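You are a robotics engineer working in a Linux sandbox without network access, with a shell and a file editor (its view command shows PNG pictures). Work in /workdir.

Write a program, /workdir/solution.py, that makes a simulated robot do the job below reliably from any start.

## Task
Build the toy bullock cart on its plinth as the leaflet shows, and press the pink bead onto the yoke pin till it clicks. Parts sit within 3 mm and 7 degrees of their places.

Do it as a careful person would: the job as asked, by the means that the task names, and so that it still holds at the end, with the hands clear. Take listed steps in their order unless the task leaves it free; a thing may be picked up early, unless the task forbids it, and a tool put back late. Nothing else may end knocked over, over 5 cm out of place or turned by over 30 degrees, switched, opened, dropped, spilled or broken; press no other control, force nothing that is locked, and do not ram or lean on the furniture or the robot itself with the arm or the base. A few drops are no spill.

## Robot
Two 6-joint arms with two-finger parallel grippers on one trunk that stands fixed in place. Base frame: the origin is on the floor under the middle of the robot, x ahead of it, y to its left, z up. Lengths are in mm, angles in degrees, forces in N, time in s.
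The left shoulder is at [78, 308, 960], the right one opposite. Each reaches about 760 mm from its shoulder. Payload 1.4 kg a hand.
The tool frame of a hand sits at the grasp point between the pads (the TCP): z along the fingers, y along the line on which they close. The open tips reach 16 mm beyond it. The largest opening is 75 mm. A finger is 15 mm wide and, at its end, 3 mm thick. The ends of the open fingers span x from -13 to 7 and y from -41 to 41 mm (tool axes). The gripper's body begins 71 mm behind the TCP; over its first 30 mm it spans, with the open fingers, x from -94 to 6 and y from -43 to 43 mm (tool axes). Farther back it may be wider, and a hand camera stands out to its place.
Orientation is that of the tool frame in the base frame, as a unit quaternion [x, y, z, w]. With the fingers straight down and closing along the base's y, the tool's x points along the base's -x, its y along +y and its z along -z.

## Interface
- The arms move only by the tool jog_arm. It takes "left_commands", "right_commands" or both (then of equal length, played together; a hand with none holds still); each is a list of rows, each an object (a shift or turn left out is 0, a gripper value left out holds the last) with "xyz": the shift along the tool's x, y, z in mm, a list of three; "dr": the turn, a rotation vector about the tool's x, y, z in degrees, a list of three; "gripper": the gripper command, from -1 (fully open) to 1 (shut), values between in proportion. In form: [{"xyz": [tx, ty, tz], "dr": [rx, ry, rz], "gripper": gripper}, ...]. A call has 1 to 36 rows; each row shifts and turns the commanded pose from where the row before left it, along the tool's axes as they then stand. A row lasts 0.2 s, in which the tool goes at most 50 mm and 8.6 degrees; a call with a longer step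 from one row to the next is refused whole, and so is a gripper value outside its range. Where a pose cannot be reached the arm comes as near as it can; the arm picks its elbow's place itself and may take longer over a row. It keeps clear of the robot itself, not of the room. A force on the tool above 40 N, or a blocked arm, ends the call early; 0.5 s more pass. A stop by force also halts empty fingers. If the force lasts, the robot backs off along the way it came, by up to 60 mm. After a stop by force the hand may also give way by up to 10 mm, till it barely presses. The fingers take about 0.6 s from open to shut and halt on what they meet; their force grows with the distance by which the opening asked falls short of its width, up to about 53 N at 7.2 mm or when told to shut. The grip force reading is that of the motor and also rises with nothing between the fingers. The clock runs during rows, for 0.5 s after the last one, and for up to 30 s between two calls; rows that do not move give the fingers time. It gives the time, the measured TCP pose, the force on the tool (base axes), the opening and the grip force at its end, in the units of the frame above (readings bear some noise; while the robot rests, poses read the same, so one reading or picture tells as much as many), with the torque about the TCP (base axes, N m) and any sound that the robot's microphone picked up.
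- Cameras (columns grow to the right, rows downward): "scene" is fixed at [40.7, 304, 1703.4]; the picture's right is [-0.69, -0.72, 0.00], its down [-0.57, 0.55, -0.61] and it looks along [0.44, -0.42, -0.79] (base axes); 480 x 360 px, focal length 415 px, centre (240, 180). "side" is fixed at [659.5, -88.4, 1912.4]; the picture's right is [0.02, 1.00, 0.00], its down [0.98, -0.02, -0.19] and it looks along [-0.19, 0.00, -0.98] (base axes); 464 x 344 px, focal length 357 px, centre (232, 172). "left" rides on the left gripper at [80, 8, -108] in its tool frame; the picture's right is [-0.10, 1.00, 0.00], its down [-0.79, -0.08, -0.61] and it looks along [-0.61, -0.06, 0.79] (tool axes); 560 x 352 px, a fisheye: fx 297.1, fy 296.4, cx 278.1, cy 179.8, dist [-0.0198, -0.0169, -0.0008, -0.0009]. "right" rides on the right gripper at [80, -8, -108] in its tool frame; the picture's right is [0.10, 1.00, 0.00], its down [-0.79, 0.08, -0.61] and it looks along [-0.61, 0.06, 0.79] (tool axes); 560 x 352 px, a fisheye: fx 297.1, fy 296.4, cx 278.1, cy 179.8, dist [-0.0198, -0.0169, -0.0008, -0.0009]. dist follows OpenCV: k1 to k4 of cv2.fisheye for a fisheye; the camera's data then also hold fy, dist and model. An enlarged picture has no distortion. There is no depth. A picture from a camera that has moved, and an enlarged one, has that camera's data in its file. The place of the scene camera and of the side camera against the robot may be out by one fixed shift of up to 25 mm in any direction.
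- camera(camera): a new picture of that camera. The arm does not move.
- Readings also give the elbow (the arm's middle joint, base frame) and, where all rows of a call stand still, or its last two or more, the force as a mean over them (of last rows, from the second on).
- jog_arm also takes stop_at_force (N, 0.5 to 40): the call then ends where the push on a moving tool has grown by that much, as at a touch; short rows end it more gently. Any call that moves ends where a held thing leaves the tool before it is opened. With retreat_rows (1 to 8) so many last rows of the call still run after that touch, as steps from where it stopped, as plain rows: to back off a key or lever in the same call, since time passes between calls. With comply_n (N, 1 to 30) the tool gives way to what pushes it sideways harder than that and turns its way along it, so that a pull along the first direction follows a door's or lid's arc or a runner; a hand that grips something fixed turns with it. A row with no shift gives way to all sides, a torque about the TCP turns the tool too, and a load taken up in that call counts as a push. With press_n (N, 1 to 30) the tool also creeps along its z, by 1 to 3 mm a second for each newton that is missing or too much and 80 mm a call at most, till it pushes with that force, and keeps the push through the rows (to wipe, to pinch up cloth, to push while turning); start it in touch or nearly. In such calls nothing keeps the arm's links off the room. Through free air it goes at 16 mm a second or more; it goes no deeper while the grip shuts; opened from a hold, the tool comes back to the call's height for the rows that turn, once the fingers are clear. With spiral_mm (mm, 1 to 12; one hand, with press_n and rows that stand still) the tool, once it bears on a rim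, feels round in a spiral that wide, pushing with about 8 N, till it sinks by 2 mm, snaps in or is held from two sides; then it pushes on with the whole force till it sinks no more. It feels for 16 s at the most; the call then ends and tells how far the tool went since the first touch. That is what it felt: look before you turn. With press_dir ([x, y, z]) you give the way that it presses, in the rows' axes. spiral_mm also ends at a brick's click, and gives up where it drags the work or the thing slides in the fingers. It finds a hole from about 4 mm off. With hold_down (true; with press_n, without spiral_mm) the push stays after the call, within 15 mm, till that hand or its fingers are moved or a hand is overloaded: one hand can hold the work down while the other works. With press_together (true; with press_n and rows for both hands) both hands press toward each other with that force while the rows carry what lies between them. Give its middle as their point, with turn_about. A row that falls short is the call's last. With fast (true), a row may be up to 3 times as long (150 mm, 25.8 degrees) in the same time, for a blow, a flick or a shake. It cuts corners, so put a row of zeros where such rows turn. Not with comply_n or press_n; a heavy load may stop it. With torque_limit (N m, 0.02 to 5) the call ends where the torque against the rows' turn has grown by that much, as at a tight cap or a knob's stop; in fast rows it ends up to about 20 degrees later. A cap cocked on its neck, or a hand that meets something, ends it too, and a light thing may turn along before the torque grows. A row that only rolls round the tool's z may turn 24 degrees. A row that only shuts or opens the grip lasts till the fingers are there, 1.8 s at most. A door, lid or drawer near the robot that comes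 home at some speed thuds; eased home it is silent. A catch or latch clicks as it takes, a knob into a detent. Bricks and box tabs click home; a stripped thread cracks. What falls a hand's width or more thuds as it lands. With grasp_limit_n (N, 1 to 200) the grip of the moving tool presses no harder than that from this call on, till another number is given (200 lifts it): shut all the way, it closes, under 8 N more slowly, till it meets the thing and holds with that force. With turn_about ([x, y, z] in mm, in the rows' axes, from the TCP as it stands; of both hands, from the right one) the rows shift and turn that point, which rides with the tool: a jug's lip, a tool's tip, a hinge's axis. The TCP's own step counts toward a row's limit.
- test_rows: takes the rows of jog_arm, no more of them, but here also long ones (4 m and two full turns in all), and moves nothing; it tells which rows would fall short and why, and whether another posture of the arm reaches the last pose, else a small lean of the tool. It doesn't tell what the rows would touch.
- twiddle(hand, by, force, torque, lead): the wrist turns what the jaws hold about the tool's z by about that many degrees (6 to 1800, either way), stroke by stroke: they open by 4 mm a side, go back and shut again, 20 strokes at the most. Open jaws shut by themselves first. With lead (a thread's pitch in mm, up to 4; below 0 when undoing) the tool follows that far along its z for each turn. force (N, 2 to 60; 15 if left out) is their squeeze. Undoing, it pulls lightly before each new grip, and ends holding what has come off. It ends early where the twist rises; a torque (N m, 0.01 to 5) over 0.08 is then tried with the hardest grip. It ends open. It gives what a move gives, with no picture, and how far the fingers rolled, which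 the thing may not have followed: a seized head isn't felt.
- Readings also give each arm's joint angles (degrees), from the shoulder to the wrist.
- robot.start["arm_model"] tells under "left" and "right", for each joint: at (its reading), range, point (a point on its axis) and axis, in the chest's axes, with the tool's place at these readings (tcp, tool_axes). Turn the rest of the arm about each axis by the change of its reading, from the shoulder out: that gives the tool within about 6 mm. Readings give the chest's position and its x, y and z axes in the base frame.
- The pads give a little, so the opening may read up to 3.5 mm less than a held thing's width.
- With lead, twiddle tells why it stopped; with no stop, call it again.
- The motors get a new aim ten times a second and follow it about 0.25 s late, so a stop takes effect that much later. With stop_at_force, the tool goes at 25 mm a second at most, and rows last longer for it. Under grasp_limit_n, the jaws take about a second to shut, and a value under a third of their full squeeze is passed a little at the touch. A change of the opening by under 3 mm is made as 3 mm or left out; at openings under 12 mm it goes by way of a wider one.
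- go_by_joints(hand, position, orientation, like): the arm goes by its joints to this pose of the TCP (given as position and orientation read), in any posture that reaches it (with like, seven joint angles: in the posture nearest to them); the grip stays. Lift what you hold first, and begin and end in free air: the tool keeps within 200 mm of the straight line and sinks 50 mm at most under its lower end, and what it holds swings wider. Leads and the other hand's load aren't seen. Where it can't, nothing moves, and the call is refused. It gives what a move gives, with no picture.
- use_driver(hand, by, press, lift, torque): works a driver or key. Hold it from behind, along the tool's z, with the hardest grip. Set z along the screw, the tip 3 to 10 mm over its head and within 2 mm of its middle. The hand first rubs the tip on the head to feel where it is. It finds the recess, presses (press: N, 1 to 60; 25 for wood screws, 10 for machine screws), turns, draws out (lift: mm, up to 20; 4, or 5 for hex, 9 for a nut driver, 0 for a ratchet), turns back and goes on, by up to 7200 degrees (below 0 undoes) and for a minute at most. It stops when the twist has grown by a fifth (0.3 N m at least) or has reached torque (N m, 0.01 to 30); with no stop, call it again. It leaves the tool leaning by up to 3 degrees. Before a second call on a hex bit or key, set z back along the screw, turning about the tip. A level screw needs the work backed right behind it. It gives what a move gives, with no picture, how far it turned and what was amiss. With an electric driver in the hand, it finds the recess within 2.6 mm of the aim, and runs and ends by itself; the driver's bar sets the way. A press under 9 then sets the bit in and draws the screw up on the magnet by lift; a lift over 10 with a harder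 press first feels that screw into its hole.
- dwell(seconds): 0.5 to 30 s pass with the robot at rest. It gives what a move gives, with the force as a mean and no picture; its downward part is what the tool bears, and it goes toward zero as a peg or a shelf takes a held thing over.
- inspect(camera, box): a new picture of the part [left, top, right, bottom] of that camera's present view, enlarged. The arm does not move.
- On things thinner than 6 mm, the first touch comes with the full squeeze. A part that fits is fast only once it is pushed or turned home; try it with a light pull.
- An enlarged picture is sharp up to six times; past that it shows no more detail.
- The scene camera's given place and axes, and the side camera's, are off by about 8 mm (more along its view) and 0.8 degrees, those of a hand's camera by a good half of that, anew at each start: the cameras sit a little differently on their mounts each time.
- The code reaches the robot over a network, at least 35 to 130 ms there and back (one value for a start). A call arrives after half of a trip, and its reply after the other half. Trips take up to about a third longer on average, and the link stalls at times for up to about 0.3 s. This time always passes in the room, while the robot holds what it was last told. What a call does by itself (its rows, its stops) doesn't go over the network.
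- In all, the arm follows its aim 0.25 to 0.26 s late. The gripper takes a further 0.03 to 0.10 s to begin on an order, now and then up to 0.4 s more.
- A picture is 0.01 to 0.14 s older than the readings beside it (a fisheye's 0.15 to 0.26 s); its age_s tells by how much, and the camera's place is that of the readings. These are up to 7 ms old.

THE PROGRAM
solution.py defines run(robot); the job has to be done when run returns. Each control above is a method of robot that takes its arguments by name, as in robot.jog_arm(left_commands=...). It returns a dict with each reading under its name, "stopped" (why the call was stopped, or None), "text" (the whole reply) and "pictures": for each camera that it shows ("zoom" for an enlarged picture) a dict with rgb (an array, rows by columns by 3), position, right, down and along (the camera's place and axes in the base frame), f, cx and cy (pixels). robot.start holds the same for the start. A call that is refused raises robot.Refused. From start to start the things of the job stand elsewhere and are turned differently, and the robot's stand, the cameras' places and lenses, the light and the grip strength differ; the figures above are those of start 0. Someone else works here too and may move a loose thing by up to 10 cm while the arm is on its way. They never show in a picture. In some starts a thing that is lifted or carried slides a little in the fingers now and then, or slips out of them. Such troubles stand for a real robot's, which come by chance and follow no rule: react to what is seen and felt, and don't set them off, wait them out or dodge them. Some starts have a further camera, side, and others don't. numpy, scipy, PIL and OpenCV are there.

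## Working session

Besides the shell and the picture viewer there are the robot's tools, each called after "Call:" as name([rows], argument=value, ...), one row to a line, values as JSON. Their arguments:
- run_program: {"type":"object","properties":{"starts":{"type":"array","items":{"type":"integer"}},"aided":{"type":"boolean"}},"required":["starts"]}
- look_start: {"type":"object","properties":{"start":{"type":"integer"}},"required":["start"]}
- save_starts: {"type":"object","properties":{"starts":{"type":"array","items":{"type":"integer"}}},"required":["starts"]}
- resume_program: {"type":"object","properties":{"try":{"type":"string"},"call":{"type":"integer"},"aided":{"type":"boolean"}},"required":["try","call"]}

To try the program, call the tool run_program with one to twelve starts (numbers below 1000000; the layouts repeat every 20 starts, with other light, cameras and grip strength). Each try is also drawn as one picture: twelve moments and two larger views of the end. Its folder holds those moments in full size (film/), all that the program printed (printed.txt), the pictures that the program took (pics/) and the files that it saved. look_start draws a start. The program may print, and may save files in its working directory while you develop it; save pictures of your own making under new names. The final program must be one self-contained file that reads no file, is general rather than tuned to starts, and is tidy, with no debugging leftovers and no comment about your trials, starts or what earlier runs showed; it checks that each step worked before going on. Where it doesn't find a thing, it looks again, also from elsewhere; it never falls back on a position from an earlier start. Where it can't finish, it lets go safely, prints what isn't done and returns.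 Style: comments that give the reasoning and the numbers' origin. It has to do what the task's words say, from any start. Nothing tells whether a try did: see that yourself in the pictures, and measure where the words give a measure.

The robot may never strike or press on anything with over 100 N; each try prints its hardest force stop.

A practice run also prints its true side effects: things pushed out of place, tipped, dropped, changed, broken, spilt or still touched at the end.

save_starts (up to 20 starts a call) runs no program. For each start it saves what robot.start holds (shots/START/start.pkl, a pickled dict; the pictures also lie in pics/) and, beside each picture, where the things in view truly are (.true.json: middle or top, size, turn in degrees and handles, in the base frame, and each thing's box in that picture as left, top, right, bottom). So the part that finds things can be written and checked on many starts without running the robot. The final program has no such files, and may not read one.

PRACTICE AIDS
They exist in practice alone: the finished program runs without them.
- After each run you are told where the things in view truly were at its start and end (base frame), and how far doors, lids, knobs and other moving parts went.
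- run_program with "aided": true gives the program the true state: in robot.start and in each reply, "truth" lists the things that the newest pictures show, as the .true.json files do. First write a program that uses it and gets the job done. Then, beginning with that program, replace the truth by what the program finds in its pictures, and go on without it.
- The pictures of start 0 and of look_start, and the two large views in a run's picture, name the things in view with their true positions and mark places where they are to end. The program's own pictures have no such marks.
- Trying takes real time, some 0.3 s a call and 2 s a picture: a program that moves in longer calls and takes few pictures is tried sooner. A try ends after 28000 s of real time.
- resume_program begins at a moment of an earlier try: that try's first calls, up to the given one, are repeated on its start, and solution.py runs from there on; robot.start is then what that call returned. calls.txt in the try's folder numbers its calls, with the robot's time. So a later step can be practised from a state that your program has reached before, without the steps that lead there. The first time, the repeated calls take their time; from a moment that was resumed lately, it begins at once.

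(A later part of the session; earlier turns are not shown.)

```bash
cd /workdir && cat src/a_geometry.py src/b_parts.py
```

```text
import itertools

import cv2
import numpy as np
from scipy.spatial import ConvexHull, cKDTree
from scipy.spatial.transform import Rotation

X, Y, Z = np.eye(3)
DEG = np.pi / 180


class Trouble(Exception):
    """A step didn't go as planned; the message tells what was seen or felt."""


# ---------------------------------------------------------------- poses (4 x 4 matrices, mm)

def unit(v):
    v = np.asarray(v, float)
    return v / np.maximum(np.linalg.norm(v, axis=-1, keepdims=True), 1e-12)


def frame(rotation=np.eye(3), position=(0, 0, 0)):
    """A pose, or a stack of poses, from rotation matrices and positions."""
    rotation, position = np.asarray(rotation, float), np.asarray(position, float)
    pose = np.zeros(np.broadcast_shapes(rotation.shape[:-2], position.shape[:-1]) + (4, 4))
    pose[..., :3, :3], pose[..., :3, 3], pose[..., 3, 3] = rotation, position, 1
    return pose


def shift(*position):
    return frame(position=position[0] if len(position) == 1 else position)


def turn(axis, angle=1.0):
    """The turn about an axis by an angle in radians, or by each of an array of angles."""
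    vector = np.asarray(angle, float)[..., None] * np.asarray(axis, float)
    return frame(Rotation.from_rotvec(vector.reshape(-1, 3)).as_matrix().reshape(vector.shape[:-1] + (3, 3)))


def inverse(pose):
    rotation = np.swapaxes(pose[..., :3, :3], -1, -2)
    return frame(rotation, -(rotation @ pose[..., :3, 3:])[..., 0])


def carry(pose, points):
    """Points of a frame, given in the frame that its pose is given in."""
    return np.asarray(points, float) @ np.swapaxes(pose[..., :3, :3], -1, -2) + (
        pose[..., None, :3, 3] if pose.ndim > 2 else pose[:3, 3])


def rotvec(pose):
    return Rotation.from_matrix(pose[..., :3, :3]).as_rotvec()


def small_pose(step):
    """The pose for six numbers: a rotation vector and a shift."""
    return shift(step[3:]) @ turn(step[:3])


def adjoint(pose):
    """Maps a small motion in a frame's own axes to the same motion about the origin of the outer frame."""
    rotation = pose[:3, :3]
    return np.block([[rotation, np.zeros((3, 3))], [np.cross(pose[:3, 3], rotation.T).T, rotation]])


def along(axis, position=(0, 0, 0)):
    """A frame whose z lies along the axis."""
    z = unit(axis)
    x = unit(np.cross(Y if abs(z[1]) < 0.9 else X, z))
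    return frame(np.c_[x, np.cross(z, x), z], position)


def angle_between(a, b):
    return np.arccos(np.clip(np.sum(unit(a) * unit(b), -1), -1, 1))


def dot(a, b):
    return np.einsum('...i,...i->...', a, b)


def spread_out(count):
    """Directions spread evenly over the sphere."""
    z, angle = np.linspace(-1, 1, count), np.arange(count) * np.pi * (3 - np.sqrt(5))
    return np.c_[np.sqrt(1 - z * z) * np.cos(angle), np.sqrt(1 - z * z) * np.sin(angle), z]


SPREAD_OUT = spread_out(200)


# ---------------------------------------------------------------- solids

class Lathe:
    """A turned solid. The profile runs from bottom to top as (radius, height[, paint up to here])."""

    def __init__(self, paint, profile, pose=np.eye(4)):
        self.pose, self.paints = pose, []
        for point in profile[1:]:
            self.paints.append(PAINT_NUMBER[point[2] if len(point) > 2 else paint])
        self.profile = np.array([point[:2] for point in profile], float)


class Block:
    """The convex hull of some corners."""

    def __init__(self, paint, corners):
        self.paint, self.corners = PAINT_NUMBER[paint], np.array(corners, float)


def box(paint, xs, ys, zs):
    return Block(paint, list(itertools.product(xs, ys, zs)))


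def rod(paint, start, end, radius, end_radius=None):
    length = np.linalg.norm(np.subtract(end, start))
    return Lathe(paint, [(0, 0), (radius, 0), (end_radius or radius, length), (0, length)],
                 along(np.subtract(end, start), start))


def ball(paint, centre, radius, length=None, axis=Z):
    arc = np.linspace(0, np.pi, 9)
    return Lathe(paint, list(zip(radius * np.sin(arc), -(length or radius) * np.cos(arc))), along(axis, centre))


def mouth(centre, radius, axis=Z):
    """A hole as it looks from outside: a dark disc that lies just on the surface."""
    return Lathe('hole', [(radius, 0), (radius, 0.03), (0, 0.04)], along(axis, centre))


def steps(length, spacing, least=1):
    """Fractions that divide a length evenly."""
    count = max(least, int(length / spacing + 0.63))
    return (np.arange(count) + 0.5) / count


class Shape:
    """A rigid set of solids, laid out for ray casting, for finding its edges and for clearance checks."""

    def __init__(self, solids, spacing=1.0, grain=2.5):
        self.spacing, self.grain = spacing, grain
        self.cones, self.planes, self.blocks, self.creases, self.flanks, self.skin = [], [], [], [], [], []
        for solid in solids:
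            (self.add_lathe if isinstance(solid, Lathe) else self.add_block)(solid)
        self.cones = np.reshape(self.cones, (-1, 12))     # base, axis, radius, its growth, height, paint, reach, side
        self.planes = np.reshape(self.planes, (-1, 16, 4))
        self.blocks = np.reshape(self.blocks, (-1, 5))    # middle, reach, paint
        self.creases = np.vstack(self.creases)            # point, tangent, both normals, sharp or not, spacing
        self.flanks = np.vstack(self.flanks + [np.zeros((0, 11))])   # point of the axis, axis, radius, normal, side, spacing
        skin = np.vstack(self.skin)
        self.points, self.normals, self.paints = skin[:, :3], skin[:, 3:6], skin[:, 6].astype(int)
        self.middle = (self.points.min(0) + self.points.max(0)) / 2
        self.reach = np.linalg.norm(self.points - self.middle, axis=1).max() + grain
        # A golden-ratio sequence: any share of the edge points picked by it is spread evenly.
        self.lots = np.arange(len(self.creases) + len(self.flanks)) * 0.6180339887 % 1
        self.extremes = self.points[np.unique(np.argmax(self.points @ SPREAD_OUT.T, 0))]
        self.faces = {}

    def add_lathe(self, lathe):
        x, y, axis = lathe.pose[:3, :3].T
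        origin, profile = lathe.pose[:3, 3], lathe.profile
        spans = np.diff(profile, axis=0)
        normals = unit(spans[:, ::-1] * [1, -1])

        def ring(radius, spacing, least, phase=0.0):
            angles = 2 * np.pi * (steps(2 * np.pi * radius, spacing, least) + phase)
            return np.outer(np.cos(angles), x) + np.outer(np.sin(angles), y)

        for i, ((radius, height), (wider, higher), (outward, upward)) in enumerate(zip(profile, spans, normals)):
            base, length, paint = origin + height * axis, np.hypot(wider, higher), lathe.paints[i]
            rise = higher if abs(higher) > 0.01 else 0.01      # a flat face is a very low cone
            reach = np.hypot(max(radius, radius + wider), higher / 2)
            self.cones.append([*base, *axis, radius, wider, rise, paint, reach, 1])
            for t in steps(length, self.grain):
                out = ring(radius + t * wider, self.grain, 3, 0.37 * t)
                self.skin.append(np.c_[base + t * higher * axis + (radius + t * wider) * out,
                                       outward * out + upward * axis, np.full(len(out), paint)])
            if abs(outward) > 0.2 and length > 0.2:
                ts = steps(length, self.spacing)
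                self.flanks += [np.array([[*(base + t * higher * axis), *axis, radius + t * wider, outward, upward,
                                           side, length / len(ts)] for t in ts]) for side in (1, -1)]
            if radius > 0 and (i > 0 or np.allclose(profile[0], profile[-1])):
                out = ring(radius, self.spacing, 16)
                sharp = normals[i - 1] @ normals[i] < np.cos(28 * DEG) or lathe.paints[i - 1] != paint
                self.creases.append(np.c_[base + radius * out, np.cross(axis, out),
                                          normals[i - 1, 0] * out + normals[i - 1, 1] * axis, outward * out + upward * axis,
                                          np.tile([sharp, 2 * np.pi * radius / len(out)], (len(out), 1))])

    def add_block(self, block):
        corners, hull = block.corners, ConvexHull(block.corners)
        faces = {}
        for plane in hull.equations:
            faces[tuple(np.flatnonzero(abs(corners @ plane[:3] + plane[3]) < 1e-6))] = plane
        faces = sorted(faces.items())
        self.planes.append(np.array([faces[i % len(faces)][1] for i in range(16)]))
        middle = corners.mean(0)
        self.blocks.append([*middle, np.linalg.norm(corners - middle, axis=1).max(), block.paint])
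        for (one, plane), (other, next_plane) in itertools.combinations(faces, 2):
            ends = corners[sorted(set(one) & set(other))]
            if len(ends) == 2:
                length = np.linalg.norm(ends[1] - ends[0])
                ts = steps(length, self.spacing)
                sharp = plane[:3] @ next_plane[:3] < np.cos(28 * DEG)
                self.creases.append(np.c_[ends[0] + np.outer(ts, ends[1] - ends[0]), np.tile(
                    [*unit(ends[1] - ends[0]), *plane[:3], *next_plane[:3], sharp, length / len(ts)], (len(ts), 1))])
                ts = steps(length, self.grain)
                self.skin.append(np.c_[ends[0] + np.outer(ts, ends[1] - ends[0]), np.tile(
                    [*unit(plane[:3] + next_plane[:3]), block.paint], (len(ts), 1))])
        for members, plane in faces:
            face = along(plane[:3], corners[members[0]])
            flat = carry(inverse(face), corners[list(members)])
            low, size = flat.min(0), np.ptp(flat, axis=0)
            grid = np.meshgrid(*[low[k] + size[k] * steps(size[k], self.grain) for k in (0, 1)], [0])
            points = carry(face, np.stack(grid, -1).reshape(-1, 3))
            points = points[(points @ hull.equations[:, :3].T + hull.equations[:, 3]).max(1) < 1e-6]
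            self.skin.append(np.c_[points, np.tile([*plane[:3], block.paint], (len(points), 1))])

    def outline(self, eye):
        """Points and tangents of all edges, whether each may show from the eye, and the length it stands for."""
        c, f = self.creases, self.flanks
        one, other = dot(eye - c[:, :3], c[:, 6:9]) > 0, dot(eye - c[:, :3], c[:, 9:12]) > 0
        shows = (one != other) | (one & (c[:, 12] > 0))
        # A cone's silhouette lies where its normal is square to the line of sight.
        axis, radius, outward, upward, side = f[:, 3:6], f[:, 6], f[:, 7], f[:, 8], f[:, 9]
        height = dot(eye - f[:, :3], axis)
        toward = eye - f[:, :3] - height[:, None] * axis
        cos = (radius - upward * height / outward) / (np.linalg.norm(toward, axis=1) + 1e-9)
        sin = side * np.sqrt(np.clip(1 - cos * cos, 0, 1))
        out = cos[:, None] * unit(toward) + sin[:, None] * np.cross(axis, unit(toward))
        return (np.vstack([c[:, :3], f[:, :3] + radius[:, None] * out]),
                np.vstack([c[:, 3:6], outward[:, None] * axis - upward[:, None] * out]),
                np.r_[shows, abs(cos) < 0.98], np.r_[c[:, 13], f[:, 10]])

    def face(self, way):
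        """What shows from afar in one of the SPREAD_OUT directions: 100 points, their paints and the area."""
        if way not in self.faces:
            view = along(SPREAD_OUT[way], self.middle)
            flat, eye = carry(inverse(view), self.extremes), carry(view, 3000 * Z)
            low, size = flat.min(0)[:2], np.ptp(flat, axis=0)[:2]
            grid = low + size * np.c_[np.arange(500) * 0.6180339887 % 1, steps(500, 1)]
            rays = unit(carry(view, np.c_[grid, np.zeros(500)]) - eye)
            distance, owner, paint, _ = Stage([(self, np.eye(4))], eye).cast(rays)
            hits = np.flatnonzero(owner == 0) if owner.max() == 0 else np.zeros(1, int)
            some = hits[(steps(100, 1) * len(hits)).astype(int)]
            self.faces[way] = eye + distance[some, None] * rays[some], paint[some], size.prod() * len(hits) / 500
        return self.faces[way]


class Stage:
    """Placed shapes as seen from one eye; tells what rays from that eye meet first."""

    def __init__(self, placed, eye):
        cones, planes, blocks = [], [], []
        for number, (shape, pose) in enumerate(placed):
            rotation, position = pose[:3, :3], pose[:3, 3] - eye
            c, b, normals = shape.cones, shape.blocks, shape.planes[..., :3] @ rotation.T
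            cones.append(np.c_[c[:, :3] @ rotation.T + position, c[:, 3:6] @ rotation.T, c[:, 6:11], np.full(len(c), number)])
            planes.append(np.dstack([normals, shape.planes[..., 3] - normals @ position]))
            blocks.append(np.c_[b[:, :3] @ rotation.T + position, b[:, 3:], np.full(len(b), number)])
        self.cones, self.planes, self.blocks = np.vstack(cones), np.vstack(planes), np.vstack(blocks)

    @staticmethod
    def near_pairs(rays, middles, reaches):
        """The rays and solids for which the ray meets the solid's bounding ball."""
        square = dot(middles, middles) - reaches ** 2
        least = np.where(square > 0, np.sqrt(abs(square)), -1e9)
        return np.nonzero(rays @ middles.T > least)

    def cast(self, rays):
        """For each unit ray: distance, number of the shape (-1 for none), paint and normal."""
        c = self.cones
        i, k = self.near_pairs(rays, c[:, :3] + c[:, 3:6] * c[:, 8:9] / 2, c[:, 10])
        c, d = c[k], rays[i]
        base, axis, slope = c[:, :3], c[:, 3:6], c[:, 7] / c[:, 8]
        z0, z1 = -dot(base, axis), dot(d, axis)
        r0, r1 = c[:, 6] + slope * z0, slope * z1
        qa, qb, qc = 1 - z1 * z1 - r1 * r1, -dot(base, d) - z0 * z1 - r0 * r1, dot(base, base) - z0 * z0 - r0 * r0
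        square = qb * qb - qa * qc
        ts = (np.array([[1], [-1]]) * np.sqrt(abs(square)) - qb) / (qa + 1e-15)
        share = (z0 + ts * z1) / c[:, 8]
        t = np.where((square > 0) & (share >= 0) & (share <= 1) & (ts > 0), ts, np.inf).min(0)
        hit = np.isfinite(t)
        c, t, i, axis = c[hit], t[hit], i[hit], axis[hit]
        out = t[:, None] * d[hit] - c[:, :3]
        out = unit(out - dot(out, axis)[:, None] * axis)
        hits = [np.c_[i, t, c[:, 11], c[:, 9], unit(c[:, 8:9] * out - c[:, 7:8] * axis)]]

        i, k = self.near_pairs(rays, self.blocks[:, :3], self.blocks[:, 3])
        planes = self.planes[k]
        facing = dot(planes[..., :3], rays[i, None]) + 1e-12
        ts = -planes[..., 3] / facing
        entries = np.where(facing < 0, ts, -np.inf)
        t = entries.max(1)
        hit = (t < np.where(facing > 0, ts, np.inf).min(1)) & (t > 0)
        hits.append(np.c_[i, t, self.blocks[k, 5], self.blocks[k, 4], planes[np.arange(len(k)), entries.argmax(1), :3]][hit])

        hits = np.vstack(hits)
        hits = hits[np.argsort(hits[:, 1])]
        which, first = np.unique(hits[:, 0].astype(int), return_index=True)
        result = np.tile([1e5, -1, 0, 0, 0, 0], (len(rays), 1))
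        result[which] = hits[first, 1:]
        return result[:, 0], result[:, 1].astype(int), result[:, 2].astype(int), result[:, 3:]


# ---------------------------------------------------------------- what things look like
# Sizes in mm, measured in enlarged pictures of the parts.

# Usual colour (RGB), and how much brightness and hue vary with the light (as logarithms).
PAINTS = {
    'unknown': (90, 90, 90, 1.2, 0.6),
    'table': (82, 102, 119, 0.4, 0.1),
    'tray': (157, 119, 79, 0.3, 0.09),
    'maroon': (84, 42, 34, 0.35, 0.15),
    'black': (30, 22, 20, 0.5, 0.17),
    'hole': (50, 26, 13, 0.5, 0.4),
    'peg': (165, 128, 86, 0.35, 0.11),
    'orange': (215, 113, 44, 0.25, 0.2),
    'red': (130, 42, 28, 0.35, 0.28),
    'yellow': (160, 118, 33, 0.35, 0.27),
    'green': (50, 92, 49, 0.35, 0.2),
    'blue': (49, 69, 119, 0.35, 0.2),
    'pink': (176, 68, 107, 0.35, 0.2),
    'white': (186, 175, 159, 0.3, 0.08),
    'paper': (180, 170, 159, 0.3, 0.08),
    'brass': (100, 80, 42, 0.5, 0.22),
    'skin': (145, 85, 50, 0.3, 0.15),
    'grey': (66, 63, 62, 0.6, 0.08),
}
PAINT_NUMBER = {name: number for number, name in enumerate(PAINTS)}

TABLE_TOP = 740
TRAY_HEIGHT = 16
PLINTH_HALF = np.array([138, 64])
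SLAB, POST_TOP = ~15.50, ~66.00          # heights of the plinth's top and of its posts
POCKET_X, POCKET_Y, POCKET_FLOOR = ~62.00, ~38.00, ~5.50
BED_X = ~-71.60                        # where the middle of the bed lies on the plinth
PEG_X = ~51.40                         # the plinth's pegs, from the middle of the bed
DECK = ~8.98                          # thickness of the bed
STAKE_X, STAKE_Y, RIDER_X = ~43.98, ~22.50, ~22.01
AXLE_Z, PIN_Y = ~-7.65, ~59.42            # the axle's height, and the cross holes in it
HUB, BOLSTER = ~9.90, ~30.08             # half the length of a hub, and of the block that it rests against
YOKE_X, POLE_TOP, SEAT_TOP = ~165.10, ~8.35, ~14.24
STAKE_TOP = ~39.83
BACK = ~47.55                          # height of the axis of a bullock's body


def peg(length, radius=2.5):
    """The profile of a peg with a pointed end, up to the shoulder at height 0."""
    return [(0, -length, 'peg'), (~1.38, -length, 'peg'), (radius, ~1.46 - length, 'peg'), (radius, 0, 'peg')]


def plinth_shape():
    (long, wide), half_x, half_y = PLINTH_HALF, ~35.50, ~13.50
    back, front = POCKET_X - half_x, POCKET_X + half_x
    solids = [box('maroon', (-long, back), (-wide, wide), (0, SLAB)), box('maroon', (front, long), (-wide, wide), (0, SLAB)),
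              box('maroon', (back, front), (-wide, wide), (0, POCKET_FLOOR))]
    for ys in ((-wide, -POCKET_Y - half_y), (half_y - POCKET_Y, POCKET_Y - half_y), (POCKET_Y + half_y, wide)):
        solids.append(box('maroon', (back, front), ys, (POCKET_FLOOR, SLAB)))
    for side, zs in itertools.product((1, -1), ((~0.08, ~1.70), (~10.88, ~12.29))):       # lines of the painted band
        solids.append(box('peg', (-135, 135), (side * wide, side * (wide + 0.05)), zs))
    for x in (BED_X - PEG_X, BED_X + PEG_X):
        solids.append(Lathe('black', [(~9.19, SLAB), (~7.63, ~21.39), (~5.84, ~39.26), (~7.64, ~58.57), (~7.95, POST_TOP),
                                      (2.6, POST_TOP), (2.6, ~73.13, 'peg'), (1.5, 74.7, 'peg'), (0, 74.7, 'peg')], shift(x, 0, 0)))
    solids.append(Lathe('black', [(~6.29, SLAB), (~4.41, ~22.24), (~2.87, ~38.53), (~4.60, ~58.88), (~5.61, POST_TOP), (0, POST_TOP)],
                        shift(BED_X + YOKE_X, 0, 0)))
    return Shape(solids, 1.5, 3)


def bed_shape():
    long, wide, pole, block, seat, stub = ~60.06, ~29.94, ~5.12, ~7.51, ~3.01, ~4.87
    pin = ~2.46
    solids = [box('orange', (-long, long), (-wide, wide), (0, DECK)),
              box('orange', (long, 234 - long), (-pole, pole), (0, POLE_TOP)),
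              box('maroon', (-block, block), (-BOLSTER, BOLSTER), (~-15.82, 0)),
              box('peg', (YOKE_X - seat, YOKE_X + seat), (-seat, seat), (POLE_TOP, SEAT_TOP)),
              Lathe('peg', [(pin, SEAT_TOP), (pin, ~23.26), (1.6, 25), (0, 25)], shift(YOKE_X, 0, 0))]
    for side in (1, -1):
        solids += [Lathe('peg', [(stub, BOLSTER), (stub, ~68.39), (3, 71), (0, 71)], along(side * Y, (0, 0, AXLE_Z))),
                   mouth((0, side * PIN_Y, AXLE_Z + stub - 0.1), ~2.08)]
        solids += [mouth((x, y, DECK), ~2.91) for x, y in ((side * PEG_X, 0), (side * RIDER_X, 0), (0, side * STAKE_Y),
                                                        (STAKE_X, side * STAKE_Y), (-STAKE_X, side * STAKE_Y))]
    return Shape(solids)


def wheel_shape():
    inner, side, tyre, outer, bore, nose, belly = ~33.83, ~3.97, ~2.99, ~41.34, ~6.40, ~8.27, ~10.69
    shoulder, lip = ~2.41, ~40.26
    solids = [Lathe('red', [(inner, -side), (lip, -side), (outer, -tyre), (outer, tyre, 'black'), (lip, side), (inner, side),
                            (inner, -side)]),
              Lathe('green', [(bore, -HUB), (nose, -HUB), (belly, -shoulder), (belly, shoulder), (nose, HUB), (bore, HUB),
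                              (bore, -HUB)])]
    for angle in np.arange(8) * 45 * DEG:
        way = np.array([np.cos(angle), np.sin(angle), 0])
        solids.append(rod('yellow', 10 * way, inner * way, ~2.17))
    return Shape(solids, 1.5)


def linchpin_shape():
    pin, length, top = ~1.88, ~10.96, ~18.18
    return Shape([Lathe('brass', [(0, -length), (~0.42, -length), (pin, ~-9.94), (pin, 0), (~4.73, 0), (~5.62, ~1.41), (~5.93, ~13.45),
                                  (~3.97, top), (0, top)])], 0.6, 1.5)


def stake_shape(paint):
    return Shape([Lathe(paint, peg(9) + [
        (~5.78, 0), (~5.82, ~3.99), (~4.70, ~7.69, 'black'), (~5.61, ~11.70), (~5.86, ~26.07), (~4.90, ~31.95), (~5.48, ~35.53, 'black'),
        (~5.53, ~35.59), (~6.02, STAKE_TOP), (~2.39, STAKE_TOP), (~2.59, ~48.97, 'peg'), (~0.62, 52, 'peg'), (0, 52, 'peg')])], 0.8, 2)


def churn_shape():
    return Shape([Lathe('blue', peg(9) + [
        (~7.89, 0), (~12.12, ~5.63), (~13.70, ~13.89), (~13.38, ~16.99, 'white'), (~12.13, ~21.99), (~5.98, ~30.43), (~6.81, ~35.01),
        (~9.11, ~39.53), (~9.47, ~45.95), (0, 47)])])


def driver_shape():
    top = ~64.45
    return Shape([Lathe('white', peg(9) + [
        (~10.92, 0), (~11.96, ~5.98), (~10.42, ~20.04), (~10.28, ~23.86, 'pink'), (~10.98, ~34.04), (~4.96, ~40.92), (~7.18, ~43.78, 'skin'),
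        (~7.97, ~53.33, 'skin'), (~8.98, ~53.08, 'pink'), (~12.15, ~57.24, 'pink'), (~9.76, top, 'pink'), (0, top, 'pink')])])


def bead_shape():
    top = ~19.07
    return Shape([Lathe('pink', [(0, 0), (~2.69, 0, 'hole'), (~6.39, 0), (~7.58, ~3.48), (~7.47, ~13.99), (~6.07, ~15.77), (~3.43, top),
                                 (0, top)])], 0.6, 1.5)


def rail_shape():
    return Shape([box('green', (-56, 56), (-6, 6), (0, 8))] + [mouth((x, 0, 8), ~2.75) for x in (-STAKE_X, 0, STAKE_X)])


def yoke_shape():
    long, wide, high, hole = ~57.81, ~5.70, ~6.67, ~3.33
    return Shape([box('blue', (-long, long), (-wide, wide), (0, high)), box('hole', (-hole, hole), (-hole, hole), (high, high + 0.04))])


def bullock_shape():
    long, wide, base = ~34.40, ~13.03, ~6.64
    solids = [box('green', (-long, long), (-wide, wide), (0, base)),
              Lathe('white', [(0, ~-37.72), (~7.62, ~-36.77), (~12.35, ~-31.29), (~13.70, ~-17.76), (~14.11, ~-15.85, 'yellow'),
                              (~14.15, ~2.20, 'red'), (~13.64, ~4.06, 'yellow'), (~13.68, ~17.03), (~12.15, ~24.72), (0, ~37.16)],
                    along(X, (0, 0, BACK))),
              ball('white', (~13.16, 0, ~62.35), ~7.78),
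              rod('white', (~20.85, 0, ~49.59), (~45.58, 0, ~54.70), ~7.92, ~7.30),
              Lathe('white', [(0, ~-1.93), (~3.97, 0), (~8.46, ~7.07), (~5.07, ~23.40), (~4.36, ~27.40, 'black'), (0, 24, 'black')],
                    along((1, 0, ~-0.62), (~44.94, 0, ~60.72))),
              rod('black', (~-39.39, 0, ~49.51), (~-39.58, 0, ~25.95), 1.3)]
    for side in (1, -1):
        horn = [(~48.12, side * ~4.40, ~62.57), (~48.11, side * ~10.83, ~68.79), (~48.07, side * ~11.20, ~77.50), (~49.17, side * ~6.34, 85)]
        solids += [rod('orange', horn[i], horn[i + 1], 2.6 - 0.6 * i, 2 - 0.6 * i) for i in range(3)]
        solids += [Lathe('white', [(~3.75, base), (~3.55, ~10.47, 'black'), (~2.95, ~19.56), (~5.59, 42)], shift(x, side * ~6.98, 0))
                   for x in (~19.90, ~-24.00)]
    return Shape(solids, 1.3)


# The trays: origin in the middle of the top; x runs from the near edge to the far one.
LEFT_HOLES = [(~-110.05, ~65.11), (~-110.04, ~0.04)]
RIGHT_HOLES = [(~-85.12, ~-49.90), (~-85.26, ~-108.16)]
BED_AT = (65, 60, 20)
WHEELS_AT = [(-50, 65.5, 29.2), (-50, -59.5, 29.2)]
STAKES_AT = [(x, y, 0) for x in (-105.5, -55.5) for y in (105, 55, 5)]       # the first and the last are yellow
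RAILS_AT = [(-0.5, 63, 8), (44.5, 63, 8)]
YOKE_AT = (89.5, 63.5, 8)
TRAY_HALF = np.array([140, 135])


def tray_shape(holes, radius, battens):
    return Shape([box('tray', *np.outer(TRAY_HALF, (-1, 1)), (-TRAY_HEIGHT, 0))] + [mouth((x, y, 0), radius) for x, y in holes]
                 + [box('tray', xs, (y - 3, y + 3), (0, height)) for xs, y, height in battens], 2, 4)


def left_tray_shape():
    return tray_shape(LEFT_HOLES, ~2.48, [((~29.78, ~100.30), y, BED_AT[2]) for y in (~26.59, ~97.05)])


def right_tray_shape():
    return tray_shape(RIGHT_HOLES, ~3.26, [((~-18.69, ~108.78), y, YOKE_AT[2]) for y in (~40.96, ~85.80)])


# A finger in tool axes, with its pad at y = 0. Each level is z, then the spans in x and in y.
FINGER = np.array([(-71, -85, 7, 3, 23), (-56.2, -69.3, 8.5, 3.2, 22.5), (-12.8, -31.8, 8, 0.85, 5.9), (14.6, -7.2, 7, 0, 2.4),
                   (16, -3.4, 4.7, 0, 1.8)])


def finger_spans(z):
    return [np.interp(z, FINGER[:, 0], span) for span in FINGER.T[1:]]


def finger_shape(side):
    rings = [[(x, side * y, level[0]) for x in level[1:3] for y in level[3:]] for level in FINGER]
    return Shape([Block('grey', low + high) for low, high in zip(rings, rings[1:])], 1, 3)


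def palm_shape():
    """The gripper's body, with the camera on its stalk and the motor that rolls it."""
    return Shape([box('grey', (-94, 6), (-50, 50), (-90, -71)), rod('grey', (-44, 0, -90), (-44, 0, -200), 29),
                  box('grey', (-20, 76), (-9, 9), (-124, -114))], 8, 8)


def leaflet_shape():
    """A board that leans back on a stand. The origin is the middle of its lower edge."""
    wide, back, high = ~210.00, ~143.00, ~270.00
    return Shape([Block('paper', [(x + thick, y, z) for x, z in ((0, 0), (back, high)) for thick in (0, 3) for y in (-wide, wide)]),
                  box('paper', (3, ~190.00), (-wide, wide), (0, 3))], 4, 8)
```

```bash
cd /workdir && cat src/c_sight.py src/d_search.py
```

```text
# ---------------------------------------------------------------- belief: where things are, and how sure that is

class Node:
    """A frame that hangs on a parent frame. Its uncertain numbers are a slice of the belief's state."""

    def __init__(self, belief, name, shape=None, size=6):
        self.belief, self.name, self.shape = belief, name, shape
        self.parent, self.local = None, np.eye(4)
        self.slots = slice(len(belief.spread), len(belief.spread) + size)
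        belief.spread = np.pad(belief.spread, (0, size))
        belief.nodes.append(self)

    def pose(self):
        return self.local if self.parent is None else self.parent.pose() @ self.local

    def middle(self):
        return carry(self.pose(), self.shape.middle)

    def rides_on(self, other):
        return self is other or (self.parent is not None and self.parent.rides_on(other))

    def motion(self):
        """How each number of the state turns and shifts this frame (about the base frame's origin)."""
        motion = np.zeros((6, len(self.belief.spread))) if self.parent is None else self.parent.motion()
        if self.slots.stop > self.slots.start:
            motion[:, self.slots] += adjoint(self.pose())
        return motion

    def correct(self, step):
        self.local = self.local @ small_pose(step)

    def put(self, parent, local, degrees, mm):
        """Forgets all that was known: the frame now stands at that pose on the parent, give or take so much."""
        self.parent, self.local = parent, local
        self.belief.spread[self.slots], self.belief.spread[:, self.slots] = 0, 0
        self.loosen(degrees, mm)

    def loosen(self, degrees, mm, about=None):
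        """Allows for a chance turn and shift: one figure each, or three along the parent's axes."""
        if about is None:
            about = np.zeros(3) if self.shape is None else self.shape.middle
        axes = adjoint(frame(self.local[:3, :3].T, about)) * np.r_[np.ones(3) * degrees * DEG, np.ones(3) * mm]
        self.belief.spread[self.slots, self.slots] += axes @ axes.T

    def hand_over(self, parent):
        """Hangs the frame on another parent where it stands; what is known of its pose is kept."""
        pose, change = self.pose(), np.eye(len(self.belief.spread))
        motion = self.motion() - (0 if parent is None else parent.motion())
        change[self.slots] = adjoint(inverse(pose)) @ motion
        self.belief.spread = change @ self.belief.spread @ change.T
        self.parent, self.local = parent, pose if parent is None else inverse(parent.pose()) @ pose

    def motion_against(self, other, point):
        """As motion, but relative to another frame and about a point."""
        return adjoint(shift(-point)) @ (self.motion() - (0 if other is None else other.motion()))

    def doubt(self, other, point):
        """The covariance of one of its points relative to another frame."""
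        motion = self.motion_against(other, point)[3:]
        return motion @ self.belief.spread @ motion.T


def opponent(colours):
    """Logarithmic brightness, red against green and yellow against blue. Differences ignore a colour cast."""
    return np.log(colours + 12) @ np.array([[1 / 3, 1, 0.5], [1 / 3, -1, 0.5], [1 / 3, 0, -1]], np.float32)


PAINT_TABLE = np.array(list(PAINTS.values()), np.float32)
PAINT_COLOUR = opponent(PAINT_TABLE[:, :3])


class Picture:
    """An enlarged picture; those have no distortion."""

    def __init__(self, data, camera, blur=0.8):
        self.camera, self.focal, self.centre = camera, data['f'], np.array([data['cx'], data['cy']]) - 0.5
        self.rgb = cv2.GaussianBlur(data['rgb'].astype(np.float32), (0, 0), blur)
        self.size = np.array(self.rgb.shape[1::-1])

    def reduced(self, size):
        if size == 1:
            return self
        small = cv2.resize(self.rgb, None, fx=1 / size, fy=1 / size, interpolation=cv2.INTER_AREA)
        cx, cy = (self.centre + 0.5) / size
        return Picture({'rgb': small, 'f': self.focal / size, 'cx': cx, 'cy': cy}, self.camera, 0.5)

    def project(self, points):
        """Pixels and depths of points."""
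        seen = carry(inverse(self.camera.pose()), points)
        return seen[..., :2] / np.maximum(seen[..., 2:], 1) * self.focal + self.centre, seen[..., 2]

    def rays(self, pixels):
        return unit(np.c_[(pixels - self.centre) / self.focal, np.ones(len(pixels))]) @ self.camera.pose()[:3, :3].T

    def level_points(self, pixels, height):
        """Where the rays through these pixels come down to that height."""
        eye, rays = self.camera.pose()[:3, 3], self.rays(pixels)
        return eye + rays * (height - eye[2]) / np.minimum(rays[:, 2:], -0.05)

    def holds(self, pixels, margin=0):
        return np.all((pixels >= margin) & (pixels <= self.size - 1 - margin), -1)

    def may_show(self, thing):
        pixel, depth = self.project(thing.middle())
        reach = thing.shape.reach
        return depth > -reach and (depth < 1.5 * reach or self.holds(pixel, -1.5 * self.focal * reach / depth))


def sample(image, pixels):
    pixels = pixels.astype(np.float32)
    return cv2.remap(image, pixels[..., 0], pixels[..., 1], cv2.INTER_LINEAR, borderMode=cv2.BORDER_REPLICATE)


class Edges:
    """The edge points of one thing that should show in a picture, with the paints on their two sides."""

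    REACH = 9       # pixels searched on either side

    def __init__(self, picture, thing, stage, number, count):
        self.picture, self.thing, self.middle = picture, thing, thing.middle()
        pose, camera = thing.pose(), picture.camera.pose()
        eye = camera[:3, 3]
        points, tangents, shows, lengths = thing.shape.outline(carry(inverse(pose), eye))
        index = np.flatnonzero(shows)
        points = carry(pose, points[index])
        pixels, depths = picture.project(points)
        runs = picture.project(points + 0.1 * tangents[index] @ pose[:3, :3].T)[0] - pixels
        lengths = 10 * np.linalg.norm(runs, axis=1) * lengths[index] * (picture.holds(pixels, 4) & (depths > 30))
        keep = thing.shape.lots[index] < lengths / max(3, lengths.sum() / count)
        index, points, pixels, depths = index[keep], points[keep], pixels[keep], depths[keep]
        normals = unit(runs[keep][:, ::-1] * [1, -1])

        # One ray through each point tells whether it is hidden, one on either side what lies there.
        hits = stage.cast(picture.rays(np.vstack([pixels, pixels - 1.3 * normals, pixels + 1.3 * normals])))
        distance, owner, paint, facing = (hit.reshape(3, len(points), *hit.shape[1:]) for hit in hits)
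        behind = distance - np.linalg.norm(points - eye, axis=1)
        slack = 1 + 8 * depths / picture.focal
        own = (owner[1:] == number) & (abs(behind[1:]) < 2.5 * slack)
        differs = (paint[1] != paint[2]) | (dot(facing[1], facing[2]) < np.cos(28 * DEG)) | (own[0] != own[1])
        keep = (behind[0] > -0.6) & own.any(0) & differs & np.all(own | (behind[1:] > -slack), 0)
        self.index, self.points, self.pixels, self.normals = index[keep], points[keep], pixels[keep], normals[keep]
        self.paints, self.scale = paint[1:, keep], picture.focal / depths[keep]
        self.outward = (own[0] * 1.0 - own[1])[keep]

        # How each point moves in the picture, and along its normal, as the thing turns about its middle and shifts.
        slope = np.dstack([np.tile(np.eye(2), (len(self), 1, 1)), (picture.centre - self.pixels) / picture.focal])
        slope = slope * self.scale[:, None, None] @ camera[:3, :3].T
        self.flow = np.dstack([np.cross((self.points - self.middle)[:, None], slope), slope])
        self.rows = (self.normals[..., None] * self.flow).sum(1)
        self.jump = PAINT_COLOUR[self.paints[1]] - PAINT_COLOUR[self.paints[0]]
        self.vary = np.sqrt((PAINT_TABLE[self.paints, 3:] ** 2).sum(0))
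        self.plain = (self.paints[0] == self.paints[1])      # a mere crease may not show at all
        self.vary[self.plain] = 0.5, 0.15
        self.worth = np.where(self.plain, 0.25, 1.0)

    def __len__(self):
        return len(self.points)

    def likeness(self, jumps):
        """From 0 to 1: how like the expected edge these changes of colour are (points, candidates, 3)."""
        hue, expected = jumps[..., 1:], self.jump[:, None, 1:]
        # Glare and shade wash hues out, so a good part of the expected change of hue is enough.
        share = np.clip(dot(hue, expected) / (dot(expected, expected) + 1e-6), 0.45, 1.1)
        miss = hue - share[..., None] * expected
        odd = dot(miss, miss) / self.vary[:, 1:] ** 2 + ((jumps[..., 0] - 0.8 * self.jump[:, :1]) / self.vary[:, :1]) ** 2
        strength = jumps[..., 0] ** 2 + 2 * dot(hue, hue)
        faint = 0.004 + 0.03 * (self.jump[:, :1] ** 2 + 2 * dot(expected, expected)) * (self.paints.min(0) > 0)[:, None]
        return strength / (strength + faint) / (1 + odd / 6) ** 3

    def measure(self):
        """Finds, along each normal, the places where the colour changes fastest."""
        offsets = np.arange(-self.REACH - 2, self.REACH + 3)
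        line = self.pixels[:, None] + offsets[:, None] * self.normals[:, None]
        sideways = (self.normals[:, ::-1] * [1.2, -1.2])[:, None]
        colours = sum(sample(self.picture.rgb, line + k * sideways) for k in (-1, 0, 1)) / 3
        change = colours[:, 2:] - colours[:, :-2]
        grey = change.mean(-1, keepdims=True)
        change = np.linalg.norm(grey + 1.5 * (change - grey), axis=-1)
        before, here, after = change[:, :-2], change[:, 1:-1], change[:, 2:]
        peak = (here > before) & (here >= after) & self.picture.holds(line[:, 2:-2], 2)
        self.places = offsets[2:-2] + peak * 0.5 * (after - before) / np.maximum(2 * here - before - after, 1e-6)
        colours = opponent(colours)
        self.weights = peak * self.likeness(colours[:, 4:] - colours[:, :-4])

    def evidence(self, move, blur):
        """What the edges found near the places expected after that move say, as information matrix and vector."""
        miss = self.places - (self.rows @ move)[:, None]
        chances = self.weights * np.exp(-0.5 * (miss / blur) ** 2)
        total = chances.sum(1)
        self.found, self.trust = dot(chances, self.places) / (total + 1e-9), total / (total + 0.08)
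        self.support = self.trust @ self.worth / self.worth.sum()
        # The model's own faults don't average out, so many points count for no more than forty.
        weights = self.trust * np.sqrt(self.worth) / (0.25 * blur ** 2 + (0.12 * self.scale) ** 2) * min(1, 40 / len(self))
        return self.weigh(weights, self.found)

    def weigh(self, weights, offsets):
        # Blur makes an outline look a little too fat or too thin; that mustn't be taken for nearness.
        rows = np.c_[self.rows, self.outward]
        matrix, vector = rows.T * weights @ rows, rows.T * weights @ offsets
        tie = matrix[:6, 6] / (matrix[6, 6] + 1 / 0.5 ** 2)
        return matrix[:6, :6] - np.outer(tie, matrix[6, :6]), vector[:6] - tie * vector[6]

    def agreement(self, colours, moves, step):
        """How much of the outline meets edges in a blurred picture, for each set of moves (points, sets, 2)."""
        pixels, across = self.pixels[:, None] + moves, (0.7 * step + 1) * self.normals[:, None]
        scores = self.likeness(sample(colours, pixels + across) - sample(colours, pixels - across))
        return self.worth @ np.where(self.picture.holds(pixels), scores, 0.15)


class Belief:
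    """One Kalman filter over the poses of all things, hands and cameras, fed with the edges in pictures."""

    def __init__(self):
        self.nodes, self.spread = [], np.zeros((0, 0))
        self.scenery = []       # all that has a shape and a known place

    def correct(self, step):
        for node in self.nodes:
            if step[node.slots].any():
                node.correct(step[node.slots])

    def remember(self):
        return [(node, dict(vars(node))) for node in self.nodes], self.spread.copy(), list(self.scenery)

    def restore(self, memory):
        for node, state in memory[0]:
            vars(node).update(state)
        self.spread, self.scenery = memory[1].copy(), list(memory[2])

    def edges(self, picture, things, count):
        shown = [thing for thing in self.scenery if picture.may_show(thing)]
        stage = Stage([(thing.shape, thing.pose()) for thing in shown], picture.camera.pose()[:3, 3])
        edges = [Edges(picture, thing, stage, shown.index(thing), count) for thing in things if thing in shown]
        return [e for e in edges if e.worth.sum() >= 8]

    def track(self, picture, things):
        """Corrects the belief by a picture. Returns, for each thing that should show, the share of its edges found."""
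        moved = self.rough_fit(picture, things)
        moved, self.spread, edges = self.fit(picture, things, self.spread, moved,
                                             [(3.5, 3, 2.5, 2), (2.5, 1.8, 1.4), (1.5, 1.2, 1.2)], 350)
        picture.edges = edges
        return {e.thing: e.support for e in edges}

    def fit(self, picture, things, spread, moved, rounds, count):
        """An iterated Kalman update, begun that far from the prior. Each round finds the edges anew and then
        narrows down on them. Returns the whole step made in the state, the new covariance and the edges."""
        for blurs in rounds:
            edges = self.edges(picture, things, count)
            if not edges:
                self.correct(-moved)
                return 0 * moved, spread, []
            for e in edges:
                e.measure()
            motion = np.vstack([e.thing.motion_against(picture.camera, e.middle) for e in edges])
            reach = spread @ motion.T
            doubt, start, move = motion @ reach, -motion @ moved, np.zeros(len(motion))
            for blur in blurs:
                matrix, vector = np.zeros_like(doubt), np.zeros_like(move)
                for k, e in enumerate(edges):
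                    own = slice(6 * k, 6 * k + 6)
                    evidence = e.evidence(move[own], blur)
                    if e.support > 0.4:
                        matrix[own, own], vector[own] = evidence
                gain = np.linalg.inv(np.eye(len(move)) + matrix @ doubt)
                pull = gain @ (vector - matrix @ start)
                move = start + doubt @ pull
            self.correct(reach @ pull - moved)
            moved = reach @ pull
        spread = spread - reach @ gain @ matrix @ reach.T
        return moved, (spread + spread.T) / 2, edges

    def rough_fit(self, picture, things):
        """Brings the outlines to within a few pixels. Returns the step made in the state.

        Each thing in turn, the plainest first, is slid over the picture as far as its doubt allows, with all
        that would have to move along. The best few places are tried out in a reduced picture."""
        moved, spread, done = np.zeros(len(self.spread)), self.spread, set()
        edges = self.edges(picture, things, 100)
        while any(e.thing not in done for e in edges):
            leader = max((e for e in edges if e.thing not in done), key=lambda e: e.worth.sum() * np.ptp(e.pixels, axis=0).min())
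            done.add(leader.thing)
            motions = {e: e.thing.motion_against(picture.camera, e.middle) for e in edges}
            slide = leader.flow.mean(0) @ motions[leader]
            doubt = slide @ spread @ slide.T
            if np.trace(doubt) < 3.5 ** 2:
                continue
            radius = min(3.5 * np.sqrt(np.linalg.eigvalsh(doubt)[-1]) + 3, 250)
            step = np.clip(radius / 11, 1.5, max(1.5, np.ptp(leader.pixels, axis=0).max() / 20, radius / 25))
            shifts = step * (np.argwhere(np.ones((2 * int(radius / step) + 1,) * 2)) - int(radius / step))
            doubt += np.eye(2) * (step / 2) ** 2
            far = dot(shifts @ np.linalg.inv(doubt), shifts)
            shifts, far = shifts[far < 14], far[far < 14]
            states = spread @ slide.T @ np.linalg.inv(doubt)
            group = []
            for e in edges:
                own = e.flow.mean(0) @ motions[e]
                if e is leader or np.trace(own @ states @ doubt @ (own @ states).T) > 0.75 * np.trace(own @ spread @ own.T):
                    group.append(e)
            colours = opponent(cv2.GaussianBlur(picture.rgb, (0, 0), 0.45 * step))
            scores = sum(e.agreement(colours, np.swapaxes(e.flow @ (motions[e] @ states) @ shifts.T, 1, 2), step) for e in group)
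            scores = scores / sum(e.worth.sum() for e in group) - 0.003 * far
            usual, top, tries = np.median(scores), scores.max(), []
            group, sizes = [e.thing for e in group], [size for size in (4, 2) if step > 1.5 * size] + [1]
            while len(tries) < 3 and scores.max() >= top - 0.35 * (top - usual):
                best = np.argmax(scores)
                scores[np.linalg.norm(shifts - shifts[best], axis=1) < 3.5 * step] = -1
                tried = states @ shifts[best]
                self.correct(tried)
                for size in sizes:
                    tried, after, found = self.fit(picture.reduced(size), group, spread, tried, [(4, 3, 2.5, 2, 1.5)], 120)
                support = sum(e.support * e.worth.sum() for e in found) / (sum(e.worth.sum() for e in found) + 3)
                tries.append((support - 0.003 * far[best], tried, after))
                self.correct(-tried)
            support, tried, after = max(tries, key=lambda one: one[0])
            if support > 0.4:
                self.correct(tried)
                moved, spread = moved + tried, after
                edges = self.edges(picture, things, 100)
        return moved


# ---------------------------------------------------------------- finding a thing whose place is unknown

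class Odds:
    """For each pixel and paint: the log odds that it shows this paint and not what is known to be there."""

    CELL = 4        # the known things are drawn with one ray for so many pixels each way

    def __init__(self, picture, known):
        self.picture, self.eye = picture, picture.camera.pose()[:3, 3]
        colours = opponent(picture.rgb)
        # Each paint may be seen in plain light, in shadow or in glare.
        self.chances = np.dstack([self.chance(colours, paint, 0, 1) + 0.4 * self.chance(colours, paint, -0.6, 0.9)
                                  + 0.1 * self.chance(colours, paint, 0.45, 0.55) for paint in range(len(PAINTS))])
        count = -(-picture.size // self.CELL)
        cells = np.stack(np.meshgrid(*[np.arange(n) for n in count]), -1).reshape(-1, 2)
        self.rays = picture.rays((cells + 0.5) * self.CELL - 0.5).reshape(*count[::-1], 3)
        self.depth, self.paint = np.full(count[::-1], 1e5), np.zeros(count[::-1], int)
        self.add(known)

    @staticmethod
    def chance(colours, paint, lighter, strength):
        usual, (light, hue) = PAINT_COLOUR[paint], 0.8 * PAINT_TABLE[paint, 3:]
        # Glare and shade change how strong a hue is far more than which hue it is.
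        way, across = (unit(usual[1:]), 0.04 + 0.2 * hue) if np.linalg.norm(usual[1:]) > 0.1 else (X[:2], hue)
        axes = np.array([[1 / light, 0, 0], [0, *way / hue], [0, -way[1] / across, way[0] / across]], np.float32)
        miss = (colours - np.float32([usual[0] + lighter, *strength * usual[1:]])) @ axes.T
        return 1 / np.float32(light * hue * across) / (1 + dot(miss, miss) / 7) ** 5

    def add(self, things):
        """Takes in more known things."""
        for thing in things:
            reach = np.arcsin(min(1, thing.shape.reach / np.linalg.norm(thing.middle() - self.eye)))
            cells = np.nonzero(angle_between(self.rays, thing.middle() - self.eye) < (reach if reach < 1.5 else np.pi))
            depth, _, paint, _ = Stage([(thing.shape, thing.pose())], self.eye).cast(self.rays[cells])
            self.paint[cells] = np.where(depth < self.depth[cells], paint, self.paint[cells])
            self.depth[cells] = np.minimum(depth, self.depth[cells])
        shares = np.eye(len(PAINTS), dtype=np.float32)[self.paint]
        shares = np.minimum(1, 4 * cv2.GaussianBlur(shares, (0, 0), 0.8))
        shares = cv2.resize(shares, None, fx=self.CELL, fy=self.CELL)[:self.picture.size[1], :self.picture.size[0]]
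        # Anything may show in the room around and on the printed leaflet, so a match counts for little there.
        dull = np.where(np.isin(list(PAINTS), ('blue', 'pink', 'red', 'orange')), 0.3, 1).astype(np.float32)
        most = 3 - 2.8 * np.maximum(dull * shares[..., [PAINT_NUMBER['unknown']]], shares[..., [PAINT_NUMBER['paper']]])
        shares += 0.3 * np.isin(list(PAINTS), ('unknown', 'table'))
        self.odds = np.clip(np.log(self.chances / (shares * self.chances).max(-1, keepdims=True)), -1.5, most)
        self.blurred = {}

    def maps(self, blur):
        blur = 2.0 ** np.round(np.log2(max(blur, 0.5)))
        if blur not in self.blurred:
            self.blurred[blur] = cv2.blur(self.odds, (2 * int(1.3 * blur) + 1,) * 2)
        return self.blurred[blur]

    def seeds(self, shape, allowed, count):
        """Points on the rays through the likeliest patches of the shape's paints."""
        height = TABLE_TOP + 4 + np.ptp(shape.points, axis=0).min() / 2
        points = self.eye + self.rays * (height - self.eye[2]) / np.minimum(self.rays[..., 2:], -0.05)
        usable = allowed(points)
        if not usable.any():
            return []
        shares = np.bincount(np.concatenate([shape.face(way)[1] for way in (100, 150, 190)]), minlength=len(PAINTS)) / 300
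        odds = cv2.resize(self.odds[..., shares > 0.08].max(-1), points.shape[1::-1], interpolation=cv2.INTER_AREA)
        scale = self.picture.focal / np.median(self.picture.project(points[usable])[1]) / self.CELL
        odds = np.where(usable, cv2.GaussianBlur(odds, (0, 0), max(0.5, 0.22 * shape.reach * scale)), -9)
        seeds = []
        while len(seeds) < count and odds.max() > 0.05:
            seeds.append(points[np.unravel_index(np.argmax(odds), odds.shape)])
            odds[np.linalg.norm(points - seeds[-1], axis=-1) < 0.8 * shape.reach + 6] = -9
        return seeds

    def score(self, shape, poses, blur):
        """The odds summed over the area (mm²) that the shape would cover in each pose; blur is in mm."""
        toward = carry(inverse(poses), self.eye[None])[:, 0] - shape.middle
        ways, which = np.unique(np.argmax(toward @ SPREAD_OUT.T, 1), return_inverse=True)
        points, paints, areas = (np.array(part)[which] for part in zip(*map(shape.face, ways)))
        points = carry(poses, points)
        pixels, depths = self.picture.project(points)
        inside = self.picture.holds(pixels)
        column, row = np.moveaxis(np.where(inside[..., None], pixels + 0.5, 0).astype(int), -1, 0)
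        shows = inside & (np.linalg.norm(points - self.eye, axis=-1) < self.depth[row // self.CELL, column // self.CELL] + 8)
        return areas * np.mean(shows * self.maps(blur * self.picture.focal / np.mean(depths))[row, column, paints], 1)

    def best_poses(self, shape, turns, seed, settle, count):
        """The best few distinct poses near a seed, among those turns and small changes of them, with their scores."""
        def placed(turns, middles):
            return settle(shift(middles) @ turns @ shift(-shape.middle))

        step, random = 0.16 * shape.reach + 0.8, np.random.default_rng(0)
        grid = np.array([(x, y, 0) for x in range(-3, 4) for y in range(-3, 4) if x * x + y * y < 11]) * step
        # Standing and lying poses differ in height; each is moved along the line of sight to the seed.
        heights = carry(placed(turns, seed), shape.middle[None])[:, 0, 2:]
        middles = self.eye + (seed - self.eye) * (heights - self.eye[2]) / (seed[2] - self.eye[2])
        poses = placed(turns[:, None], middles[:, None] + grid)
        scores = self.score(shape, poses.reshape(-1, 4, 4), step / 2).reshape(len(turns), -1)
        poses = poses[np.arange(len(turns)), scores.argmax(1)][np.argsort(-scores.max(1))[:16]]
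        for size in (0.6, 0.4, 0.25, 0.15):
            changes = random.normal(size=(len(poses), 24, 3)) * size * (np.arange(24) > 0)[:, None]
            tried = placed(turn(Z, 14 * DEG * changes[..., 2]) @ frame(poses[:, None, :3, :3]),
                           carry(poses, shape.middle[None]) + step * changes * (1, 1, 0))
            scores = self.score(shape, tried.reshape(-1, 4, 4), step * size / 2).reshape(len(poses), -1)
            poses = tried[np.arange(len(poses)), scores.argmax(1)]
        best = []
        for score, pose in sorted(zip(scores.max(1), poses), key=lambda one: -one[0]):
            if len(best) < count and all(np.linalg.norm(carry(pose, shape.extremes) - carry(other, shape.extremes), axis=1).mean()
                                         > 0.3 * shape.reach for _, other in best):
                best.append((score, pose))
        return best
```

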